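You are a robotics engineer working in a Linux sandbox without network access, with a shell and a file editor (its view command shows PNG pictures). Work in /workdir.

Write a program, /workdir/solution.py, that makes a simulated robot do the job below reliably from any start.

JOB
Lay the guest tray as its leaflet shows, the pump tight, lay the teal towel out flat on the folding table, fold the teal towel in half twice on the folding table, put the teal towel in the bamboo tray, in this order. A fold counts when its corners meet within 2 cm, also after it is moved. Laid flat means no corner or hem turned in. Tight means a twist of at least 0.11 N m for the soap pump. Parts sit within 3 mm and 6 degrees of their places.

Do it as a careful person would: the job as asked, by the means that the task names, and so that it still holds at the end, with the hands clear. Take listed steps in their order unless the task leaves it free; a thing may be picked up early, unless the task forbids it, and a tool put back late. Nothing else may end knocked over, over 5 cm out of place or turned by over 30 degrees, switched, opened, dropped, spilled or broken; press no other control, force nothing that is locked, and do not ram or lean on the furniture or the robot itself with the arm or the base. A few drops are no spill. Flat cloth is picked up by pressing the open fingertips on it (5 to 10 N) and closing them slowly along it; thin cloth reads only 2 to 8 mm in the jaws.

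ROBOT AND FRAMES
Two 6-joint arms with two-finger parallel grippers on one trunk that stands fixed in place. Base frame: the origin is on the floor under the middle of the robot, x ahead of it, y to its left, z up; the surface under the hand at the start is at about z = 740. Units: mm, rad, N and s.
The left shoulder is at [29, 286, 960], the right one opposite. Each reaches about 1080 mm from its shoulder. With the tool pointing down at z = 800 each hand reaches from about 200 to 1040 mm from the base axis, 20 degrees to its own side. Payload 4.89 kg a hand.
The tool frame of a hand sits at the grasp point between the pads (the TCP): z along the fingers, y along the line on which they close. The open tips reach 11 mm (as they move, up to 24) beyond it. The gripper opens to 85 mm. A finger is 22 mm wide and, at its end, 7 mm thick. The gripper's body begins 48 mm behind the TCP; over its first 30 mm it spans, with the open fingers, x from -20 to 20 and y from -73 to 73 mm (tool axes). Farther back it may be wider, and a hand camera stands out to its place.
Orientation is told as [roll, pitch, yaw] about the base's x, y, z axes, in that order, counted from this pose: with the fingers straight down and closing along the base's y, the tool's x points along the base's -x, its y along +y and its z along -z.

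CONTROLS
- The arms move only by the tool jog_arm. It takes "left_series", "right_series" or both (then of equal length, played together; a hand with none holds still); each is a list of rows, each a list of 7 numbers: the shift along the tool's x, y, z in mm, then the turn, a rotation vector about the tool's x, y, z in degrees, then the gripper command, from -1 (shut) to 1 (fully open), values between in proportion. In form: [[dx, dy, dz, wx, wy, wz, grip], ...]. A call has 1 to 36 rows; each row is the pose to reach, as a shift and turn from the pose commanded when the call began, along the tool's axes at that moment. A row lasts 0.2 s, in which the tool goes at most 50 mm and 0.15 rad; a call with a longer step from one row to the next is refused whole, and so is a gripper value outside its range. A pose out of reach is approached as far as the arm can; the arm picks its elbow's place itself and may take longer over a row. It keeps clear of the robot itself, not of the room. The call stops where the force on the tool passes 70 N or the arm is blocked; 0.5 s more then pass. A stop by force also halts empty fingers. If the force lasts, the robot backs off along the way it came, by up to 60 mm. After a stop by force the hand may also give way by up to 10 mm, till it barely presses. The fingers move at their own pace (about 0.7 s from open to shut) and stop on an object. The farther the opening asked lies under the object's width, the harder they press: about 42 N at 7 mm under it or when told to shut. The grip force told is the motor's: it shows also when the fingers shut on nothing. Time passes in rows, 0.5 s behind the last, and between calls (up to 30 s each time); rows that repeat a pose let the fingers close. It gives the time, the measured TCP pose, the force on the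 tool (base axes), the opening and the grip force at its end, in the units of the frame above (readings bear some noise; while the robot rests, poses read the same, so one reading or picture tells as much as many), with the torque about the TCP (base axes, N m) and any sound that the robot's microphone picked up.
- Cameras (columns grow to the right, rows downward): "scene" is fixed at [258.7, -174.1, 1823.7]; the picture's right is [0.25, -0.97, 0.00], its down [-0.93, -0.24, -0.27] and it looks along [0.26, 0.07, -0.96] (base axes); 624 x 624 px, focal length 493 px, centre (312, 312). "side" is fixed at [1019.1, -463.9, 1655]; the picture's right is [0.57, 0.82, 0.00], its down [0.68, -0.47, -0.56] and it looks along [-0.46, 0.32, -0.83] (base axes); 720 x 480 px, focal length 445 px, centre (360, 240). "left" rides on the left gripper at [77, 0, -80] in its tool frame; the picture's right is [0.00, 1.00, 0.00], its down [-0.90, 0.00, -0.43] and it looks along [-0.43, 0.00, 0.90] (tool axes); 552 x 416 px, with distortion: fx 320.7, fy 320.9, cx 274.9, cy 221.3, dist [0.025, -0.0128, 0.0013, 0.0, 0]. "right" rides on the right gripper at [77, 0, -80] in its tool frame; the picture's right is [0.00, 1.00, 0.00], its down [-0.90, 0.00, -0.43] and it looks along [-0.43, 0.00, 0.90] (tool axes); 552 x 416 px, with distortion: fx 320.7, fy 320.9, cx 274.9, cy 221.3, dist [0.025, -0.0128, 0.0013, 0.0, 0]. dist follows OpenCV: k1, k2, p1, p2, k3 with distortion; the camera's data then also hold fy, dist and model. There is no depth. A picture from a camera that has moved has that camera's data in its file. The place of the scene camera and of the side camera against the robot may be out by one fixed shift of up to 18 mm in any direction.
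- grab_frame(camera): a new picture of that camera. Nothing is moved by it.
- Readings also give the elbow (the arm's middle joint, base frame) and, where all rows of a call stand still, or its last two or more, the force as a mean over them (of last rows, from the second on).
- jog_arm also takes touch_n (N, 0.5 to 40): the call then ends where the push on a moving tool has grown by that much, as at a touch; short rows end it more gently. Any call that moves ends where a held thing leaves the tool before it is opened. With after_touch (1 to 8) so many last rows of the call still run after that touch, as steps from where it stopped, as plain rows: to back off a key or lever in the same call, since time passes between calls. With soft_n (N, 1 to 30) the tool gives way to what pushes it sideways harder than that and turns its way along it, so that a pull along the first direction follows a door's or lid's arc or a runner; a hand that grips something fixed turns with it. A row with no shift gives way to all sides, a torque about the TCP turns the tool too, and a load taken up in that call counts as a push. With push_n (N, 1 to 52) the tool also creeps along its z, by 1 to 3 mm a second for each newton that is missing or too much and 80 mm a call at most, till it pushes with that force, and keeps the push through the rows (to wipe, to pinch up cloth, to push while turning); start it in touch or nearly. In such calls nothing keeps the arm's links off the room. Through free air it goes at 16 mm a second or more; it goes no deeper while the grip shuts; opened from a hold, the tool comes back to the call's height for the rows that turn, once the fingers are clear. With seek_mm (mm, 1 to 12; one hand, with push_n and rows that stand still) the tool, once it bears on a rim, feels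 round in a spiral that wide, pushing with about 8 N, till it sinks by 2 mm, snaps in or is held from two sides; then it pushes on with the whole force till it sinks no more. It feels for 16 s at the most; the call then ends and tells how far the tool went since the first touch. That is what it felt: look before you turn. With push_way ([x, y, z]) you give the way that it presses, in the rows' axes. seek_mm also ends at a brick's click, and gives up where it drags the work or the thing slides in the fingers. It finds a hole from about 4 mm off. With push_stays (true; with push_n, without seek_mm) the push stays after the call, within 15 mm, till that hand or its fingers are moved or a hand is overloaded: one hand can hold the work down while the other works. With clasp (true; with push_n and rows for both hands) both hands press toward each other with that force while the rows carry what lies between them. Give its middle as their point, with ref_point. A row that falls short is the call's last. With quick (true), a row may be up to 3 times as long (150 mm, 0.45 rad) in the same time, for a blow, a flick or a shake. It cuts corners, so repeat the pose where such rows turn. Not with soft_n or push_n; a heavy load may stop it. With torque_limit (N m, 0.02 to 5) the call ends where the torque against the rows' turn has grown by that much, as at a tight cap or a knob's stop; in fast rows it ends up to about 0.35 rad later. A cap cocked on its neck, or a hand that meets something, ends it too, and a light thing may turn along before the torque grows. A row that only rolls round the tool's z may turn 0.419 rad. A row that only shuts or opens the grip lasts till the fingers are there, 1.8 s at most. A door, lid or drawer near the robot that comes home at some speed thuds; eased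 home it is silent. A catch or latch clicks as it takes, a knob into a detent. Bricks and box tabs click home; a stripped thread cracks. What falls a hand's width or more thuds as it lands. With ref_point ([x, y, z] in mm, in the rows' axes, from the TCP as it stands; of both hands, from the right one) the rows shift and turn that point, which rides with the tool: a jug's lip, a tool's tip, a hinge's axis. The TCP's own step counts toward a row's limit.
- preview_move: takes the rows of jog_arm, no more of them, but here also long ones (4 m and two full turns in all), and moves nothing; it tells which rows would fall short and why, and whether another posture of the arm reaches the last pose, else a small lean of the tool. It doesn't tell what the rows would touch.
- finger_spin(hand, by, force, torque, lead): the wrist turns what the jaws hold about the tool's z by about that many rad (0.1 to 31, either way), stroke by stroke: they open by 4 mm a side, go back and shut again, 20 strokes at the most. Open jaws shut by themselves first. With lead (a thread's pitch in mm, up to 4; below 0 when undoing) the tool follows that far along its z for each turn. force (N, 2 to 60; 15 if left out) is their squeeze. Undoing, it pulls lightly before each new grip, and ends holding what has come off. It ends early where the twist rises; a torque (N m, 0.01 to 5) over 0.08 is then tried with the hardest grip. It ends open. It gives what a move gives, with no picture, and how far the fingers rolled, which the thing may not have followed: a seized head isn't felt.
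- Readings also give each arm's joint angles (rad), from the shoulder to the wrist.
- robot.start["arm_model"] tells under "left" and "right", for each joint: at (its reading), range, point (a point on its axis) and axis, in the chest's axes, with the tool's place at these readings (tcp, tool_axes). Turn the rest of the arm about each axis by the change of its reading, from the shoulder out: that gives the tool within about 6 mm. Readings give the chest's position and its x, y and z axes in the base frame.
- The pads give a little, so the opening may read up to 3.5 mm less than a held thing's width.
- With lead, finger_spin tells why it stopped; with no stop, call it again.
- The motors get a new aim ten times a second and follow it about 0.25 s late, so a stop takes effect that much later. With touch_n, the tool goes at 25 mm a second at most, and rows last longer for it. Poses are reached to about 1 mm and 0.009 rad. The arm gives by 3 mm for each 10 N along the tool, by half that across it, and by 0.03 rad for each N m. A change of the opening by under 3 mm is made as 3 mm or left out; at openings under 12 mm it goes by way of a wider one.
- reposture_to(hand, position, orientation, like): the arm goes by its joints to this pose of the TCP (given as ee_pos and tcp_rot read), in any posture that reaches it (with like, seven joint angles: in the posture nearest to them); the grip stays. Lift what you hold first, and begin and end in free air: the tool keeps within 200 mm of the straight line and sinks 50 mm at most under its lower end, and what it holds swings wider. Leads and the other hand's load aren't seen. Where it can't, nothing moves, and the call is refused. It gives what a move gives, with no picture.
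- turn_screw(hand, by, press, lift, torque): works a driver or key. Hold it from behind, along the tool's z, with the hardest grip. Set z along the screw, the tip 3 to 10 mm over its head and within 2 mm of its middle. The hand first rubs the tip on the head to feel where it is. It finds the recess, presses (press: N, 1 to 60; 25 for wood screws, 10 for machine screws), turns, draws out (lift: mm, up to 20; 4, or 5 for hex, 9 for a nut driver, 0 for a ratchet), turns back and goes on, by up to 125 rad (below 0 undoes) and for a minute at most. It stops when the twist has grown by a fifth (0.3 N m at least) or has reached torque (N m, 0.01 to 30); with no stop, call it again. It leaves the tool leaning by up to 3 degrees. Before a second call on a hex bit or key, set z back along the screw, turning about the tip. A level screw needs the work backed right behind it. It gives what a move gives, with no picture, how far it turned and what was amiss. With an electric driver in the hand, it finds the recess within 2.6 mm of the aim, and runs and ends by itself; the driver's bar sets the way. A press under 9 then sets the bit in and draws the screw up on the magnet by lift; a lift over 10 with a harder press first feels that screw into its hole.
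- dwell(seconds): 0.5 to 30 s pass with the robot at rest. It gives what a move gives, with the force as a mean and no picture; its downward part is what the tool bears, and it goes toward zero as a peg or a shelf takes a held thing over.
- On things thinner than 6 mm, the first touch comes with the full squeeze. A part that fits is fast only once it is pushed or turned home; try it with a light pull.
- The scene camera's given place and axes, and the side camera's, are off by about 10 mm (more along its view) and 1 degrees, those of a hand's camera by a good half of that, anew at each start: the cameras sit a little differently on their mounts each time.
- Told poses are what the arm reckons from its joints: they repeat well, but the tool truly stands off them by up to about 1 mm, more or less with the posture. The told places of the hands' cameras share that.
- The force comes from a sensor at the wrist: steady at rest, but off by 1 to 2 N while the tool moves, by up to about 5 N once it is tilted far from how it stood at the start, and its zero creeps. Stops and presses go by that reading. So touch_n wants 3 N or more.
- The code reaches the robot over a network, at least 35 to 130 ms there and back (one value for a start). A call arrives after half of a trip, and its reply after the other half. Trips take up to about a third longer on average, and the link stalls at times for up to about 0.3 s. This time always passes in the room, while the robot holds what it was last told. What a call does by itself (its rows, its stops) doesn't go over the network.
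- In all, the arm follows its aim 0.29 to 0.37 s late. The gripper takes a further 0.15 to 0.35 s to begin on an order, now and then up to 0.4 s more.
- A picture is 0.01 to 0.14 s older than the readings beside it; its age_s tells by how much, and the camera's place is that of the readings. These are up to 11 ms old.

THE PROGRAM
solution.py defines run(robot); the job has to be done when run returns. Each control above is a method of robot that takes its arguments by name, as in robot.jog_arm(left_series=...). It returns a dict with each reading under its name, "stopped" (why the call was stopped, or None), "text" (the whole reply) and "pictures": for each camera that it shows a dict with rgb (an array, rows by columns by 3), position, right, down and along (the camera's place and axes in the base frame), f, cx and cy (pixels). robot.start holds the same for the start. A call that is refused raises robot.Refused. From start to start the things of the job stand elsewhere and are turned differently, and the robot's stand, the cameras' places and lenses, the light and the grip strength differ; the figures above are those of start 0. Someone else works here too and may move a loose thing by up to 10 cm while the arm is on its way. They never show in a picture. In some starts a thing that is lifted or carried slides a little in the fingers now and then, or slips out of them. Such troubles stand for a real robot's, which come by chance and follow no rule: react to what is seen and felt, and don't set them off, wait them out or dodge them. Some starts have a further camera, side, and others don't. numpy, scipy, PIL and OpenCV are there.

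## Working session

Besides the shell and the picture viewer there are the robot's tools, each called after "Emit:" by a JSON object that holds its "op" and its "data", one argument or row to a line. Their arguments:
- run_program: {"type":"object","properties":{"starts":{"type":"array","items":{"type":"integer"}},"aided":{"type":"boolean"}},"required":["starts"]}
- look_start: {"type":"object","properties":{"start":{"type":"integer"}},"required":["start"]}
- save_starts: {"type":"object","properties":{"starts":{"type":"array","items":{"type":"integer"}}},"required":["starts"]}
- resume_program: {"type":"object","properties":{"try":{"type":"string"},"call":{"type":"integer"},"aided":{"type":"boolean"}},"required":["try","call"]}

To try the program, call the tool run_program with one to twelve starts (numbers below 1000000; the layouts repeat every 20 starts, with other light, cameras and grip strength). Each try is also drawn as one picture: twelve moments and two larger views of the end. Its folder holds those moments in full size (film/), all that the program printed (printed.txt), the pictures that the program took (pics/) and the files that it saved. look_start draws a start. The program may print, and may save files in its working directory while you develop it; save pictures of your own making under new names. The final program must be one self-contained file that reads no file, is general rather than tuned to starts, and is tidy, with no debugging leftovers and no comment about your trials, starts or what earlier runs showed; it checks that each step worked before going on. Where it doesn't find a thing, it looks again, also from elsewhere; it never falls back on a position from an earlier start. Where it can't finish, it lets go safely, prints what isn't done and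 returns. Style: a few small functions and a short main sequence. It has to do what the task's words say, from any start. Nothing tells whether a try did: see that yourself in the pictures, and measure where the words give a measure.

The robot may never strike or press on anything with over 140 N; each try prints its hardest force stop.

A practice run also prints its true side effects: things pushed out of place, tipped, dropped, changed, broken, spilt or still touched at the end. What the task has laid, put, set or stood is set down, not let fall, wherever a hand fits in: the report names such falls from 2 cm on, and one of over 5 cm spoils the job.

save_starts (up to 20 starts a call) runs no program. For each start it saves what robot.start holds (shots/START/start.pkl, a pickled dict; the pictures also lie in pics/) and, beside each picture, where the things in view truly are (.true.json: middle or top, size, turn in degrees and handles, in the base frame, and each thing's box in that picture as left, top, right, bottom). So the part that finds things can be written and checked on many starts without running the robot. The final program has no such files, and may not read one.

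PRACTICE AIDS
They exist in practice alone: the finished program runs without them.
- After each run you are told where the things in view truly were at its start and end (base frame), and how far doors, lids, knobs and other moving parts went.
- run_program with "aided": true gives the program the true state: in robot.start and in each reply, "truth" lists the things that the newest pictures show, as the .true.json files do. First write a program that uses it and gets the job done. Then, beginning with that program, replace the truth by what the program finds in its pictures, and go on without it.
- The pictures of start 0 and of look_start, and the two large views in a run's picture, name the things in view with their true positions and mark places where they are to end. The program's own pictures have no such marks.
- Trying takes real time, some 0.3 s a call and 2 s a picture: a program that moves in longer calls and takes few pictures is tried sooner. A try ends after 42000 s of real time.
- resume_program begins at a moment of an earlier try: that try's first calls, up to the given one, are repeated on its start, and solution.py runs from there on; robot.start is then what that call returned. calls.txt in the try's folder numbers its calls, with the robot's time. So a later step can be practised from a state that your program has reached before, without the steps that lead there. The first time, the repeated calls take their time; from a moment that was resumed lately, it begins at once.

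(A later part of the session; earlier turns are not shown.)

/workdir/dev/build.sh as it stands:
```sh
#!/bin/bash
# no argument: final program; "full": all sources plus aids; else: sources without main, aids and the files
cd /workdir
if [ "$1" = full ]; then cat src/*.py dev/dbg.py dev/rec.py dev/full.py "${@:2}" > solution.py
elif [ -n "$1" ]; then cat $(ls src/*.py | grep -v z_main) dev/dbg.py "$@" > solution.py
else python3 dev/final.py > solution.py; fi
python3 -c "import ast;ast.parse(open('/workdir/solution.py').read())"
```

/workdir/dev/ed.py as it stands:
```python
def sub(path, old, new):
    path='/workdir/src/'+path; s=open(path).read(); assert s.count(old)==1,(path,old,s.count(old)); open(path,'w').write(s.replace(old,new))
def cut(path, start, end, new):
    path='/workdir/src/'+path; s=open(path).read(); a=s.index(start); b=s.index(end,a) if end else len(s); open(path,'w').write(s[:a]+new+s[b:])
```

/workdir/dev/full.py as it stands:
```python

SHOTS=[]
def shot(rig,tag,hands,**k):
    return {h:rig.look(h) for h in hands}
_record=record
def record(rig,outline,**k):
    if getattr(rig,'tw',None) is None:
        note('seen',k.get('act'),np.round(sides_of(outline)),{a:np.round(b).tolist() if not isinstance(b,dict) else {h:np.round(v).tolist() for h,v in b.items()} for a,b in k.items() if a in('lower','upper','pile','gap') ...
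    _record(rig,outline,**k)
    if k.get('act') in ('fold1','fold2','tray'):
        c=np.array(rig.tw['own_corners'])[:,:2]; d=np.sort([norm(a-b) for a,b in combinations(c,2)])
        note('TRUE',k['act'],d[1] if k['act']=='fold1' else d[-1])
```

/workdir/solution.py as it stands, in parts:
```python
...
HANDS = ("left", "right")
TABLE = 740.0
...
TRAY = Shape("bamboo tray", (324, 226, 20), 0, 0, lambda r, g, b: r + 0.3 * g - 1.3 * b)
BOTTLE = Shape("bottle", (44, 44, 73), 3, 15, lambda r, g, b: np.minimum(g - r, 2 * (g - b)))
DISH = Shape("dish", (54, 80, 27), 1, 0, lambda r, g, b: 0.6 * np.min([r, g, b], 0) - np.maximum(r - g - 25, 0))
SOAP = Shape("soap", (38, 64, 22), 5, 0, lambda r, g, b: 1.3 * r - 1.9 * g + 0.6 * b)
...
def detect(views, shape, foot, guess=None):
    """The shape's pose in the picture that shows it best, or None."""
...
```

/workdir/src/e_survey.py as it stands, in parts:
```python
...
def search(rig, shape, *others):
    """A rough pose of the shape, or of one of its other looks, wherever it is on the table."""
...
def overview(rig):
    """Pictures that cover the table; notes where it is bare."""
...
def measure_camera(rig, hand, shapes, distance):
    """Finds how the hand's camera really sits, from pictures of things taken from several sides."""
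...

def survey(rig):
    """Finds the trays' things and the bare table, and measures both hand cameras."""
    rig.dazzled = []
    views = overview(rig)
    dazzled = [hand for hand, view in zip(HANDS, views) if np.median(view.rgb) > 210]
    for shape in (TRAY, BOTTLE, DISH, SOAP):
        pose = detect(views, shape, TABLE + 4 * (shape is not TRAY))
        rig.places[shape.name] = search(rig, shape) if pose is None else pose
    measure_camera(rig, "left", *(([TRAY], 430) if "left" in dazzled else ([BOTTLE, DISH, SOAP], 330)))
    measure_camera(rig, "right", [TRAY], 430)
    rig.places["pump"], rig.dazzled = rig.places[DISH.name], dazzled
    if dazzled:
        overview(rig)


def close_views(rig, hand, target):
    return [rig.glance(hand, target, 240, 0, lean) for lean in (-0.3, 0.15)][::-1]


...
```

```bash
cd /workdir/dev; cat > /tmp/p5.py <<'E'
from ed import *
cut('e_survey.py','def survey(rig):','def close_views','''def survey(rig):
    """Finds the trays' things and the bare table, and measures both hand cameras."""
    views = overview(rig)
    for shape in (TRAY, BOTTLE, DISH, SOAP):
        pose = detect(views, shape, TABLE + 4 * (shape is not TRAY))
        rig.places[shape.name] = search(rig, shape) if pose is None else pose
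    measure_camera(rig, "right", [TRAY], 430)
    measure_camera(rig, "left", [BOTTLE, DISH, SOAP], 330)
    rig.places["pump"] = rig.places[DISH.name]
    rig.dazzled = [hand for hand, view in zip(HANDS, views) if np.median(view.rgb) > 210]
    if rig.dazzled:
        overview(rig)


''')
E
PYTHONPATH=. python3 /tmp/p5.py; cd ..; dev/build.sh full; diff solution.py runs/044_start0/solution.py; dev/build.sh; python3 dev/lint.py; grep -nE "note\(|record\(|open\(|pickle|truth|start [0-9]|#" solution.py; grep -vE " tap | twist |pump \[|torque|^ {2,}File" runs/044_start1003/log.txt | cut -c1-150 | sed -n 8,90p
```

```text
491c491
<         self.bare = self.free = self.spot = None
---
>         self.bare, self.free, self.spot = None, np.inf, None
1121,1122c1121,1122
<         error = spout_error(rig, pump) - 0.005
<         if abs(error) < 0.06:
---
>         error = spout_error(rig, pump) - 0.01
>         if abs(error) < 0.075:
1124c1124
<         lead -= 0.45 * error if again and abs(error) < 0.25 else 0
---
>         lead -= 0.6 * error if again and abs(error) < 0.25 else 0
1199,1206d1198
< def free_cells(rig, towel):
<     """The table that is bare or under the towel; lone specks are bits of the towel or its shadow."""
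<     likely = ndimage.binary_closing(rig.bare | towel, iterations=6) if rig.free is None else rig.free > 0
<     free = ndimage.binary_closing(rig.bare | (likely & ndimage.binary_dilation(towel, iterations=8)), iterations=2)
<     things = ndimage.label(~free)[0]
<     return free | (np.bincount(things.ravel())[things] * CELL ** 2 < 4000)
< 
< 
1210c1202,1203
<     rig.free = room(free_cells(rig, towel))
---
>     covered = ndimage.binary_dilation(towel, iterations=8) & ndimage.binary_closing(rig.bare | towel, iterations=6)
>     rig.free = room(ndimage.binary_closing(rig.bare | (covered & (rig.free > 0)), iterations=2))
1578c1571
<     steps = [("finding the things", 5, free_hands, survey),
---
>     steps = [("finding the things", 3, free_hands, survey),
undefined set()
unused set()
1556 lines; longest 120
22:# ---------------------------------------------------------------- geometry
66:# ---------------------------------------------------------------- pictures
115:# ---------------------------------------------------------------- rigid things
247:# ---------------------------------------------------------------- the pump
398:# ---------------------------------------------------------------- the table top
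440:# ---------------------------------------------------------------- the arms
611:# ---------------------------------------------------------------- finding things
715:# ---------------------------------------------------------------- bottle, dish and soap
858:# ---------------------------------------------------------------- mounting the pump
1106:# ---------------------------------------------------------------- seeing the towel
1231:# ---------------------------------------------------------------- handling cloth
1368:# ---------------------------------------------------------------- flattening, folding and laying in the towel
1521:# ---------------------------------------------------------------- the job
1523:PATIENCE = 6500.0  # seconds after which no further try is begun
 121.3 tray [552.47, -538.04, 740.0, -0.22] 0.92
 127.5 seated bottle [-0.65, -0.22, 1.12, 0.34] 0.75
 127.5 done the bottle in its pocket
 141.7 standing [572.04, 183.55, 754.0] [0.37, 0.93, 0.0] 0.37
 141.7 lying [605.63, 95.13, 755.11] [-0.96, 0.26, -0.02] 0.78
 167.5 close [605.67, 95.77, 756.78] [-0.96, 0.29, -0.02] 0.88
 187.9 lying grip 58 True 4.02
 194.6 lying grip 30 False 14.61
 226.9 standing [448.75, -268.03, 754.0] [1.0, -0.0, -0.0] 0.27
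 226.9 lying [525.63, -274.71, 746.69] [-0.9, 0.14, 0.41] 0.91
 257.3 close [523.08, -274.23, 755.64] [-0.98, 0.18, 0.03] 0.95
 276.9 lying grip 58 False 15.36
 281.7 trouble mount_pump Trouble('stopped in row 5 (left hand): the held thing left the tool; the commanded pose is now the measured one') 
 309.9 standing [498.26, -251.49, 754.0] [0.84, 0.54, 0.0] 0.35
 309.9 lying [569.1, -214.59, 745.68] [-0.8, -0.42, 0.43] 0.92
 338.3 close [566.4, -215.48, 756.54] [-0.89, -0.45, 0.0] 0.96
 358.2 lying grip 58 False 14.94
 385.6 handed [-0.9, 1.6, 1.2] [-1.3, 0.2, 1.6]
 395.5 trouble mount_pump Trouble('stopped in row 5 (right hand): the held thing left the tool; the commanded pose is now the measured one') 
 422.5 standing [557.65, -195.44, 754.0] [0.41, -0.91, -0.0] 0.3
 422.5 lying [606.05, -244.49, 749.16] [-0.51, 0.74, 0.45] 0.96
 452.5 close [602.92, -243.14, 756.37] [-0.47, 0.88, 0.0] 0.95
 466.8 lying grip 58 False 14.84
 494.7 handed [-0.1, 2.5, 2.5] [-1.9, -0.9, 1.6]
 512.3 drop 0 0 False [0.08, -0.05, 40.6]
 512.3 held spout 13.82
 751.2 dropped
 754.7 stroke 87.89 [-1.82, -1.45, 4.8] 0.04 False
 775.9 stroke 268.72 [0.68, 0.45, 0.6] 0.02 False
 798.0 stroke 448.63 [-0.02, 0.15, -1.5] 0.03 False
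 814.2 stroke 628.02 [-0.02, 0.25, -0.9] 0.04 False
 831.9 stroke 808.56 [0.38, 0.15, -2.3] 0.05 False
 848.3 stroke 988.98 [0.38, 0.95, -1.5] 0.03 False
 867.2 stroke 1075.5 [0.18, 0.35, -0.2] 0.04 False
 871.6 stroke -66.29 [0.08, 0.65, 0.7] -0.02 False
 891.7 stroke -246.54 [0.18, 0.75, 1.3] 0.0 False
 913.5 stroke -426.17 [-0.12, 0.45, 1.4] 0.0 False
 935.6 stroke -606.59 [0.28, 0.45, 1.1] -0.01 False
 949.7 stroke -715.4 [0.88, -0.15, 0.5] 0.03 False
 967.6 trouble mount_pump Trouble('the pump does not get tight') 
 994.1 standing [489.76, -318.84, 754.0] [0.42, 0.91, 0.0] 0.29
 994.1 lying [540.24, -260.98, 761.54] [-0.54, -0.77, 0.34] 0.88
1014.2 close [536.89, -260.95, 772.33] [-0.45, -0.86, -0.25] 0.95
1026.8 lying grip 58 False 15.07
1031.8 trouble mount_pump Trouble('stopped in row 6 (left hand): the held thing left the tool; the commanded pose is now the measured one') 
1058.4 standing [541.8, -244.81, 754.0] [0.69, 0.72, 0.0] 0.26
1058.4 lying [610.71, -195.79, 761.38] [-0.73, -0.62, 0.29] 0.89
1083.8 close [606.85, -197.19, 772.66] [-0.72, -0.66, -0.23] 0.87
1101.5 lying grip 58 False 15.33
1106.2 trouble mount_pump Trouble('stopped in row 4 (left hand): the held thing left the tool; the commanded pose is now the measured one') 
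1133.0 standing [582.0, -236.53, 754.0] [0.12, 0.99, 0.0] 0.29
1133.0 lying [638.37, -188.79, 764.88] [-0.8, -0.58, 0.17] 0.96
1157.4 close [636.29, -188.72, 773.43] [-0.76, -0.6, -0.25] 0.9
1174.4 lying grip 58 False 15.38
1193.5 handed [-1.5, 2.4, 3.8] [-1.8, -0.8, 2.1]
1216.0 drop 0 0 False [0.28, 0.25, 39.7]
1216.0 held spout 6.11
1227.0 dropped
1230.3 stroke 80.1 [0.48, 0.15, -1.7] 0.07 False
1246.7 stroke 260.47 [0.28, 0.25, -1.5] 0.06 False
1267.7 stroke 440.83 [0.48, -0.15, -1.6] 0.03 False
1286.0 stroke 621.14 [-0.12, -0.25, -2.1] 0.05 False
1309.1 stroke 718.78 [0.08, 0.25, -0.7] 0.21 True
1318.4 tray [552.15, -538.66, 740.0, -0.22] 0.94
1330.7 on bottle [-0.1, 0.44, 27.0] -10.39 0.6
1346.3 stroke -91.16 [0.27, -0.09, -5.9] -0.01 False
1365.5 stroke -270.95 [0.27, 0.21, 1.0] 0.0 False
1387.0 stroke -451.43 [0.57, 0.51, 0.8] 0.0 False
1404.8 stroke -631.57 [0.57, 0.01, 0.7] 0.0 False
1419.4 stroke -725.82 [0.37, -0.29, 0.4] 0.03 False
1421.9 held spout 10.01
1451.6 dropped
1455.1 stroke 84.57 [-0.23, -0.79, -0.2] 0.06 False
1476.3 stroke 264.13 [0.27, -0.59, -1.7] 0.05 False
1496.9 stroke 444.04 [0.17, 0.01, -1.2] 0.05 False
1513.2 stroke 624.41 [-0.03, 0.11, -1.8] 0.05 False
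1532.1 stroke 721.64 [-0.03, 0.01, -0.7] 0.21 True
1541.5 tray [552.11, -538.88, 740.0, -0.22] 0.94
1553.8 on bottle [0.3, 0.82, 27.0] -7.33 0.59
1567.5 stroke -88.06 [0.08, 0.77, -5.1] -0.01 False
1585.3 stroke -267.23 [0.18, 0.07, 0.8] -0.03 False
1606.9 stroke -447.88 [0.18, 0.27, 1.2] -0.03 False
1626.2 stroke -627.45 [0.28, -0.03, 1.2] -0.02 False
```

```bash
cd /workdir; cat src/z_main.py; wc -l solution.py; ls
```

```text
# ---------------------------------------------------------------- the job

PATIENCE = 6500.0  # seconds after which no further try is begun


def attempt(rig, tries, recover, step, *arguments):
    """Repeats a step until it has worked, freeing the hands after each trouble; tells whether it did."""
    for _ in range(tries):
        if rig.state["time_s"] > PATIENCE:
            break
        try:
            step(rig, *arguments)
            return True
        except Exception as trouble:
            note("trouble", step.__name__, repr(trouble), __import__("traceback").format_exc() if not isinstance(trouble, Trouble) else "")
            print("Trouble:", trouble)
            with suppress(Exception):
                recover(rig)
    return False


def run(robot):
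    rig = Rig(robot)
    ways = [(carrier,), (carrier,), (carrier, True), (nearer_hand,), (carrier, False, 20), (nearer_hand, True, 20)]
    limits = np.linspace(16.5, 19.5, 26)
    steps = [("finding the things", 5, free_hands, survey),
             ("the bottle in its pocket", 8, free_hands, lay_part, BOTTLE_PART, cycle(ways)),
             ("the pump tight on the bottle", 8, free_hands, mount_pump),
             ("the dish in its pocket", 8, free_hands, lay_part, DISH_PART, cycle(ways)),
             ("the soap in the dish", 8, free_hands, lay_part, SOAP_PART, cycle(ways)),
             ("the towel folded and in the tray", len(limits), put_down_towel, fold_and_stow, iter(limits))]
    while steps and attempt(rig, *steps[0][1:]):
        note("done", steps[0][0])
        steps.pop(0)
    with suppress(Trouble, robot.Refused):
        for hand in HANDS:
            rig.park(hand)
    print("Not done: " + "; ".join(step[0] for step in steps) if steps else "The job is done.")
1556 solution.py
dev
pics
runs
shots
solution.py
src
start0
view
```

```bash
cd /workdir; sed -i 's/("the bottle in its pocket", 8,/("the bottle in its pocket", 12,/; s/("the pump tight on the bottle", 8,/("the pump tight on the bottle", 16,/; s/("the dish in its pocket", 8,/("the dish in its pocket", 12,/; s/("the soap in the dish", 8,/("the soap in the dish", 12,/' src/z_main.py; dev/build.sh; python3 dev/lint.py; wc -l solution.py; cat solution.py | sed -n 1,420p
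```

```text
undefined set()
unused set()
1556 lines; longest 120
1556 solution.py
"""Lays the guest tray, flattens and folds the teal towel, and puts it in the bamboo tray."""
from collections import namedtuple
from contextlib import suppress
from itertools import combinations, cycle, product

import cv2
import numpy as np
from numpy.linalg import norm
from scipy import ndimage
from scipy.optimize import least_squares
from scipy.spatial.transform import Rotation

HANDS = ("left", "right")
TABLE = 740.0
UP = np.array([0.0, 0.0, 1.0])


class Trouble(Exception):
    """A step did not work."""


# ---------------------------------------------------------------- geometry

def unit(v):
    return np.asarray(v, float) / max(norm(v), 1e-9)


def at(xy, z):
    return np.array([xy[0], xy[1], z], float)


def heading(angle):
    return np.array([np.cos(angle), np.sin(angle)])


def bearing(v):
    return np.arctan2(v[1], v[0])


def across(v):
    return np.array([-v[1], v[0]])


def wrap(angle, period=2 * np.pi, near=0.0):
    return (angle - near + period / 2) % period - period / 2 + near


def turn(vector):
    return Rotation.from_rotvec(vector).as_matrix()


def tool_axes(yaw=0.0, pitch=0.0, roll=0.0):
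    return Rotation.from_euler("xyz", [roll, pitch, yaw]).as_matrix() @ np.diag([-1.0, 1.0, -1.0])


def axes_of(pose):
    """A pose is x, y, z of a thing's foot, its yaw and, if it leans, its pitch and roll."""
    return Rotation.from_euler("ZYX", [*pose[3:], 0, 0][:3]).as_matrix()


def placed(points, pose):
    """Points of a thing's own frame in the base frame."""
    return np.asarray(points, float) @ axes_of(pose).T + pose[:3]


# ---------------------------------------------------------------- pictures

class View:
    """An undistorted hand-camera picture; mount is the camera's measured offset (mm, rad)."""

    def __init__(self, picture, mount, shut=False):
        self.focal = np.array([picture["f"], picture.get("fy", picture["f"])])
        self.centre = np.array([picture["cx"], picture["cy"]])
        lens = np.r_[np.c_[np.diag(self.focal), self.centre], [UP]]
        height, width = picture["rgb"].shape[:2]
        maps = cv2.initUndistortRectifyMap(lens, np.array(picture.get("dist", np.zeros(5)), float), None,
                                           lens, (width, height), cv2.CV_32FC1)
        self.rgb = cv2.remap(picture["rgb"].astype(np.float32), *maps, cv2.INTER_LINEAR,
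                             borderMode=cv2.BORDER_REPLICATE)
        self.told = np.array(picture["position"]), np.c_[picture["right"], picture["down"], picture["along"]]
        self.mount = mount
        column, row = maps
        aside = abs(column - width / 2)
        fingers = (row > 262) & (aside < row - 205 if shut else aside > 100)
        self.clear = ~fingers & (np.minimum(column, row) > 2) & (column < width - 3) & (row < height - 3)

    def frame(self):
        origin, axes = self.told
        return origin + axes @ self.mount[:3], axes @ turn(self.mount[3:])

    def project(self, points):
        origin, axes = self.frame()
        seen = (points - origin) @ axes
        return seen[..., :2] / np.maximum(seen[..., 2:], 1) * self.focal + self.centre

    def scale(self, points):
        """Pixels per mm at these points."""
        origin, axes = self.frame()
        return self.focal[0] / np.maximum((points - origin) @ axes[:, 2], 1)

    def level(self, colour):
        return colour(*self.rgb.transpose(2, 0, 1))

    def on_level(self, pixels, z):
        origin, axes = self.frame()
        flat = (np.asarray(pixels, float) - self.centre) / self.focal
        rays = flat @ axes[:, :2].T + axes[:, 2]
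        return origin + rays * (z - origin[2]) / np.minimum(rays[..., 2:], -0.05)

    def sample(self, image, pixels):
        """Values of an image at a 2-D array of pixels; zero outside it."""
        return cv2.remap(image.astype(np.float32), pixels.astype(np.float32), None, cv2.INTER_LINEAR)


# ---------------------------------------------------------------- rigid things

Shape = namedtuple("Shape", "name size radius mouth colour")
TRAY = Shape("bamboo tray", (324, 226, 20), 0, 0, lambda r, g, b: r + 0.3 * g - 1.3 * b)
BOTTLE = Shape("bottle", (44, 44, 73), 3, 15, lambda r, g, b: np.minimum(g - r, 2 * (g - b)))
DISH = Shape("dish", (54, 80, 27), 1, 0, lambda r, g, b: 0.6 * np.min([r, g, b], 0) - np.maximum(r - g - 25, 0))
SOAP = Shape("soap", (38, 64, 22), 5, 0, lambda r, g, b: 1.3 * r - 1.9 * g + 0.6 * b)
MOUTH_RADIUS = 7.0
Edges = namedtuple("Edges", "points normals targets weights share")


def corners_of(size, inset=0.0):
    half = np.array(size) / 2
    return np.array(list(product((-1, 1), repeat=3))) * (half - inset) + UP * half[2]


def trace(view, level, points, pose, normals, reach, swell=0.0, weight=1.0):
    """Finds the steepest fall of level along each outline point's normal."""
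    world = placed(points, pose)
    start = view.project(world)
    steps = np.arange(-reach - 3, reach + 3.1, 0.5)
    lines = start[:, None] + (swell * view.scale(world)[:, None] + steps)[..., None] * normals[:, None]
    values = view.sample(level, lines)
    fall = -ndimage.gaussian_filter1d(values, 2.0, axis=1, order=1)
    rows, best = np.arange(len(fall)), fall[:, 6:-6].argmax(1) + 6
    before, peak, after = (fall[rows, best + k] for k in (-1, 0, 1))
    offset = steps[best] + 0.25 * (after - before) / np.maximum(2 * peak - before - after, 1e-6)
    visible = view.sample(view.clear, lines).min(1) > 0.99
    good = visible & (values[rows, best - 6] - values[rows, best + 6] > 10) & (peak >= np.maximum(before, after))
    return Edges(points, normals, (start * normals).sum(1) + offset, good * weight, visible)


def find_edges(view, shape, pose, reach):
    """The picture's edges near the shape's outline and, for the bottle, near its mouth."""
    own = corners_of(shape.size, shape.radius)
    pixels = view.project(placed(own, pose))
    hull = cv2.convexHull(pixels.astype(np.float32), returnPoints=False).ravel()
    points, normals = [], []
    for a, b in zip(hull, np.roll(hull, -1)):
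        share = np.linspace(0.08, 0.92, int(np.clip(norm(pixels[b] - pixels[a]) / 3, 1, 30)))[:, None]
        points.append(own[a] + share * (own[b] - own[a]))
        normals.append(np.ones_like(share) * unit(-across(pixels[b] - pixels[a])))
    outline = trace(view, view.level(shape.colour), np.concatenate(points), pose, np.concatenate(normals),
                    reach, shape.radius, 0.25 if shape.mouth else 1.0)
    if not shape.mouth:
        return outline
    ring = np.array([at(MOUTH_RADIUS * heading(a), shape.size[2] + shape.mouth) for a in np.arange(24) * np.pi / 12])
    pixels = view.project(placed(ring, pose))
    normals = np.array([unit(across(d)) for d in np.roll(pixels, 1, 0) - np.roll(pixels, -1, 0)])
    normals *= np.sign((normals * (pixels - pixels.mean(0))).sum())
    mouth = trace(view, -0.3 * view.rgb[..., 1], ring, pose, normals, min(reach, 5))
    return Edges(*map(np.concatenate, zip(outline, mouth)))


def edge_errors(view, edges, pose):
    return (view.project(placed(edges.points, pose)) * edges.normals).sum(1) - edges.targets


def fit_pose(views, shape, pose, give=0.0):
    """Refines a pose, its height only as far as give lets it; also tells what share of the outline is confirmed."""
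    pose, free = np.array(pose, float), np.array([1, 1, give, 0.02, 0.02, 0.02])[:len(pose)]
    slack = 0 if views[0].mount.any() else 0.03 * shape.size[0] * views[0].scale(pose[:3]) + 0.5

    def errors(step, edges):
        return np.concatenate([edge_errors(v, e, pose + step * free) * e.weights for v, e in edges] + [step * 0.02])

    for reach in np.array([8, 8, 5, 3, 2]) + slack:
        edges = [(view, find_edges(view, shape, pose, reach)) for view in views]
        pose += least_squares(errors, 0 * free, args=(edges,), loss="cauchy", f_scale=reach / 5, max_nfev=10).x * free
    agree = np.concatenate([(e.weights > 0) & (abs(edge_errors(v, e, pose)) < 1.4 + slack) for v, e in edges])
    return pose, agree.sum() / max(sum(e.share.sum() for _, e in edges), (0.4 if shape is TRAY else 0.75) * len(agree))


def blobs(view, shape, foot):
    """Rough poses of the patches that have the shape's colour and size."""
    level = cv2.GaussianBlur(view.level(shape.colour), (0, 0), 1.2)
    size, found = np.array(shape.size[:2]), []
    for cut in np.linspace(np.percentile(level, 30), level[view.clear].max(), 10)[-2:0:-1]:
        patches = cv2.morphologyEx(np.uint8((level > cut) & view.clear), cv2.MORPH_OPEN, np.ones((5, 5)))
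        for contour in cv2.findContours(patches, cv2.RETR_EXTERNAL, cv2.CHAIN_APPROX_SIMPLE)[0]:
            flat = view.on_level(contour[:, 0], foot + shape.size[2] * 0.6)[:, :2]
            middle, sides, angle = cv2.minAreaRect(flat.astype(np.float32))
            for quarter in (0, 1):
                extra = np.roll(sides, quarter) - size
                pose = np.r_[middle, foot, wrap(np.radians(angle + 90 * quarter), np.pi)]
                new = all(norm((pose - other) * [1, 1, 0, 30]) > 6 for other in found)
                if new and np.all((extra > -0.22 * size) & (extra < 0.1 * size + 0.7 * shape.size[2])):
                    found.append(pose)
    return found


def detect(views, shape, foot, guess=None):
    """The shape's pose in the picture that shows it best, or None."""
    fits = [fit_pose([view], shape, guess) for view in views if guess is not None]
    if not fits or fits[0][1] < 0.7:
        fits += [fit_pose([view], shape, pose) for view in views for pose in blobs(view, shape, foot)]
    pose, share = max(fits, key=lambda fit: fit[1], default=(None, 0))
    return pose if share > (0.8 if shape is TRAY else 0.55) else None


def toppled(shape):
    """The shape as it is when it lies on one of its sides, with its top or bottom toward x."""
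    x, y, z = shape.size
    return [shape._replace(size=size, mouth=0) for size in sorted({(z, x, y), (z, y, x)})]


def fit_part(views, shape, guess):
    """The shape as it rests (upright, leaning or toppled), its pose and the confirmed share of its outline."""
    fits = [(shape, *fit_pose(views, shape, start, 1)) for start in [guess] + blobs(views[0], shape, TABLE + 6)]
    if max(share for _, _, share in fits) < 0.8:
        fits += [(way, *fit_pose(views, way, np.r_[start, 0, 0], 1))
                 for way in [shape] + toppled(shape) for start in blobs(views[0], way, TABLE + 6)]
    return max(fits, key=lambda fit: fit[2] - 0.1 * (len(fit[1]) > 4) - 0.1 * norm(fit[1][4:]))


def calibrate(views, things):
    """Fits the views' shared camera mount together with the poses of things, a list of (shape, pose)."""
    mount, scale = views[0].mount, np.array([1, 1, 1, 0.002, 0.002, 0.002])
    poses = np.array([pose for _, pose in things])

    def errors(x, edges):
        mount[:], poses[:, [0, 1, 3]] = x[:6] * scale, x[6:].reshape(-1, 3) * [1, 1, 0.01]
        return np.concatenate([edge_errors(v, e, poses[k]) * e.weights for v, k, e in edges] + [x[:6] * 0.15])

    for reach in (14, 9, 5, 3, 2):
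        edges = [(v, k, find_edges(v, shape, poses[k], reach)) for v in views for k, (shape, _) in enumerate(things)]
        start = np.r_[mount / scale, (poses[:, [0, 1, 3]] / [1, 1, 0.01]).ravel()]
        errors(least_squares(errors, start, args=(edges,), loss="cauchy", f_scale=reach / 5, max_nfev=12).x, edges)
    agree = np.concatenate([((e.weights > 0) & (abs(edge_errors(v, e, poses[k])) < 1))[e.share] for v, k, e in edges])
    return poses, agree.mean()


# ---------------------------------------------------------------- the pump

Pump = namedtuple("Pump", "tip axis spout")
PUMP_RINGS, SPOUT = ((15.0, 70.0), (8.5, 94.0)), 88.5


def whiteness(view):
    return np.log(cv2.GaussianBlur(view.rgb.min(2), (0, 0), 0.6) + 25)


def direction(azimuth, elevation):
    return np.stack([np.cos(azimuth) * np.cos(elevation), np.sin(azimuth) * np.cos(elevation), np.sin(elevation)], -1)


def slopes(view):
    grey = np.log(cv2.GaussianBlur(view.rgb.mean(2), (0, 0), 0.7) + 40)
    return np.dstack([cv2.Sobel(grey, cv2.CV_32F, *order, scale=1 / 8) for order in ((1, 0), (0, 1))])


def edge_strength(view, slope, points, normals):
    """How clearly the picture has an edge, of either sign, across each normal."""
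    pixels = view.project(points)
    normal = view.project(points + normals) - pixels
    along = abs((view.sample(slope, pixels) * normal).sum(-1)) / norm(normal, axis=-1)
    return np.minimum(along / 0.08, 1) * view.sample(view.clear, pixels)


def lying_score(view, white, slope, guesses):
    """How well each guess (tip x, y, z, azimuth, elevation) shows a white tube on a chrome collar."""
    tip, axis = guesses[:, None, :3], direction(guesses[:, 3], guesses[:, 4])[:, None]
    side = np.cross(axis, tip - view.frame()[0])
    side /= norm(side, axis=2, keepdims=True)

    def spots(lengths, offsets):
        pairs = np.array(list(product(lengths, offsets)))
        return tip + axis * pairs[:, :1] + side * pairs[:, 1:]

    lengths = np.r_[-2, 2, 7:48:5]
    tube = view.sample(white, view.project(spots(lengths, (-10, -4, -1.2, 1.2, 4, 10)))).reshape(len(tip), -1, 6)
    core = tube[..., 2:4].mean(2)
    ridge = np.tanh(np.minimum(tube[..., 2] - tube[..., 1], tube[..., 3] - tube[..., 4]) / 0.3)
    ridge[:, 0] = np.tanh((core[:, 1] - core[:, 0]) / 0.25)
    ridge = (ridge * view.sample(view.clear, view.project(spots(lengths, [0])))).mean(1)
    alone = np.clip((core - tube[..., [0, 5]].max(2))[:, 3:].mean(1) / 0.25, 0, 1)
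    stripes = edge_strength(view, slope, spots((57, 65), range(-12, 13, 4)), side).mean(1)
    head = edge_strength(view, slope, spots((86, 91), (-8, -4, 0, 4, 8)), side).mean(1)
    collar = view.sample(white, view.project(spots((56, 61, 66), range(-12, 13, 3))))
    grey = np.clip((np.median(core, 1) - np.median(collar, 1)) / 0.4, 0, 1)
    return ridge * np.prod([0.3 + 0.7 * np.minimum(sign, 1) for sign in (alone, stripes / 0.4, head / 0.4, grey)], 0)


def climb(score, start, spread, rounds=14):
    """Maximises a score of many guesses at once by sampling round the best ones."""
    random, centre, spread = np.random.default_rng(0), np.array(start, float), np.array(spread, float)
    for _ in range(rounds):
        guesses = centre + spread * random.standard_normal((600, len(centre)))
        best = guesses[np.argsort(score(guesses))[-25:]]
        centre, spread = best.mean(0), 0.7 * best.std(0) + 0.3 * spread
    return centre, score(centre[None])[0]


def table_grid(middle, half, step):
    span = np.arange(-half, half + 1, step)
    return np.stack(np.meshgrid(span + middle[0], span + middle[1], indexing="ij"), -1).astype(float)


def peaks(score, window, count):
    rows, columns = np.nonzero(score == ndimage.maximum_filter(score, window))
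    return [(rows[k], columns[k]) for k in np.argsort(-score[rows, columns])[:count]]


def tube_ends(view, middle, limit):
    """The pixels of both ends of whatever looks most like the white tube round middle."""
    grid = table_grid(middle, 240, 1.5)
    pixels = view.project(np.insert(grid, 2, TABLE + 25, axis=2))
    white, clear = view.sample(whiteness(view), pixels), view.sample(view.clear, pixels) * (grid[..., 0] < limit)
    angles, scores = np.arange(32) * np.pi / 16, []
    for angle in angles:
        def moved(image, ahead, aside):
            way = (ahead * heading(angle) + aside * across(heading(angle))) / 1.5
            return cv2.warpAffine(image, np.c_[np.eye(2), -way[::-1]], image.shape[::-1])
        ridge = np.clip(white - np.maximum(moved(white, 0, 6), moved(white, 0, -6)), -0.1, 0.35) * clear
        scores.append(sum(moved(ridge, ahead, 0) for ahead in range(3, 44, 5))
                      + 2 * np.clip(moved(white, 3, 0) - moved(white, -4, 0), -0.1, 0.35) * clear)
    scores = np.array(scores)
    ends = [[at(grid[i, j] + length * heading(angles[scores[:, i, j].argmax()]), TABLE + 25) for length in (0, 50)]
            for i, j in peaks(scores.max(0), 21, 6)]
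    return view.project(np.array(ends + [pair[::-1] for pair in ends]))


def tube_guesses(view, ends):
    """The ways in which a tube can lie so that the picture shows it between these two pixels."""
    guesses = []
    for low, high in product(range(3, 70, 4), range(12, 50, 6)):
        tip = view.on_level(ends[0], TABLE + low)
        axis = unit(view.on_level(ends[1], TABLE + high) - tip)
        guesses.append(np.r_[tip, bearing(axis), np.arcsin(axis[2])])
    return np.array(guesses)


def find_spout(views, tip, axis, near=(0, 0, 0)):
    """The way in which the spout points, within 45 degrees of near if that is given."""
    angles, first = np.radians(np.arange(360))[:, None, None], unit(np.cross(axis, [1, 0, 0.01]))
    spokes = np.cos(angles) * first + np.sin(angles) * np.cross(axis, first)
    out, strength = np.arange(13, 32, 2)[:, None], np.zeros((3, 360))
    for view in views:
        slope, sides = slopes(view), np.cross(spokes, tip + SPOUT * axis - view.frame()[0])
        sides /= norm(sides, axis=2, keepdims=True)
        for row, side in product(range(3), (-2.5, 2.5)):
            points = tip + (SPOUT + 1.5 * (row - 1) - 0.3 * (out - 13)) * axis + spokes * out + side * sides
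            strength[row] += edge_strength(view, slope, points, sides).mean(1)
    strength = ndimage.gaussian_filter1d(strength, 2, mode="wrap").max(0)
    return spokes[np.argmax(strength * (spokes[:, 0] @ near >= 0.7 * norm(near))), 0]


def lying_pump(views, middle, limit):
    """The pump if it lies near middle, no farther ahead than limit, with a score from 0 to 1."""
    maps = [(view, whiteness(view), slopes(view)) for view in views]

    def score(guesses):
        heights = guesses[:, 2:3] + np.sin(guesses[:, 4:]) * (0, 61, 88) - TABLE
        senseless = np.maximum((1, 13, 6) - heights, heights - (90, 50, 60)).clip(0).sum(1)
        senseless += (guesses[:, 0] - limit).clip(0)
        return np.mean([lying_score(*each, guesses) for each in maps], 0) - senseless / 15

    groups = [tube_guesses(view, ends) for view in views for ends in tube_ends(view, middle, limit)]
    found = [climb(score, group[score(group).argmax()], (4, 4, 6, 0.08, 0.12), 2) for group in groups]
    found = [climb(score, guess, (3, 3, 5, 0.06, 0.12)) for guess, _ in sorted(found, key=lambda pair: -pair[1])[:4]]
    best, value = max(found, key=lambda pair: pair[1])
    tip, axis = best[:3], direction(*best[3:])
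    return Pump(tip, axis, find_spout(views, tip, axis)), value


def standing_pump(views, middle, foot, half):
    """The pump if it stands near middle with its tip at the height foot, with a score from 0 to 1."""
    maps = [slopes(view) for view in views]
    outward = direction(np.arange(16) * np.pi / 8, np.zeros(16))
    rings = np.concatenate([outward * radius + UP * (foot + height) for radius, height in PUMP_RINGS])
    normals = np.tile(outward, (len(PUMP_RINGS), 1))

    def score(places):
        points = np.insert(places, 2, 0, axis=1)[:, None] + rings
        return np.mean([edge_strength(v, m, points, normals) - 0.5 * edge_strength(v, m, points, np.cross(normals, UP))
                        for v, m in zip(views, maps)], (0, 2))

    grid = table_grid(middle, half, 2.5)
    coarse = np.array([score(row) for row in grid])
    best, value = max((climb(score, grid[peak], (2, 2), 4) for peak in peaks(coarse, 9, 3)), key=lambda pair: pair[1])
    return Pump(at(best, foot), UP, find_spout(views, at(best, foot), UP)), value


# ---------------------------------------------------------------- the table top

CELL = 4.0
CELLS = table_grid((650, 0), 720, CELL)


def tints(view):
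    """Each pixel's log red/green, log blue/green and log brightness."""
    red, green, blue = np.log(cv2.GaussianBlur(view.rgb, (0, 0), 1.0) + 4).transpose(2, 0, 1)
    return np.dstack([red - green, blue - green, green])


def table_tint(tint):
    """The commonest bluish grey among these tints."""
    span = np.arange(-0.35, 0.36, 0.01)
    counts = np.histogram2d(tint[:, 0], tint[:, 1], [span, span])[0] * (span[None, 1:] > span[1:, None])
    best = span[list(peaks(ndimage.gaussian_filter(counts, 2), 5, 1)[0])] + 0.005
    return np.median(tint[norm(tint[:, :2] - best, axis=1) < 0.05], 0)


def bare_cells(view):
    """The cells in which this picture shows the bare table."""
    pixels = view.project(np.insert(CELLS, 2, TABLE, axis=2))
```

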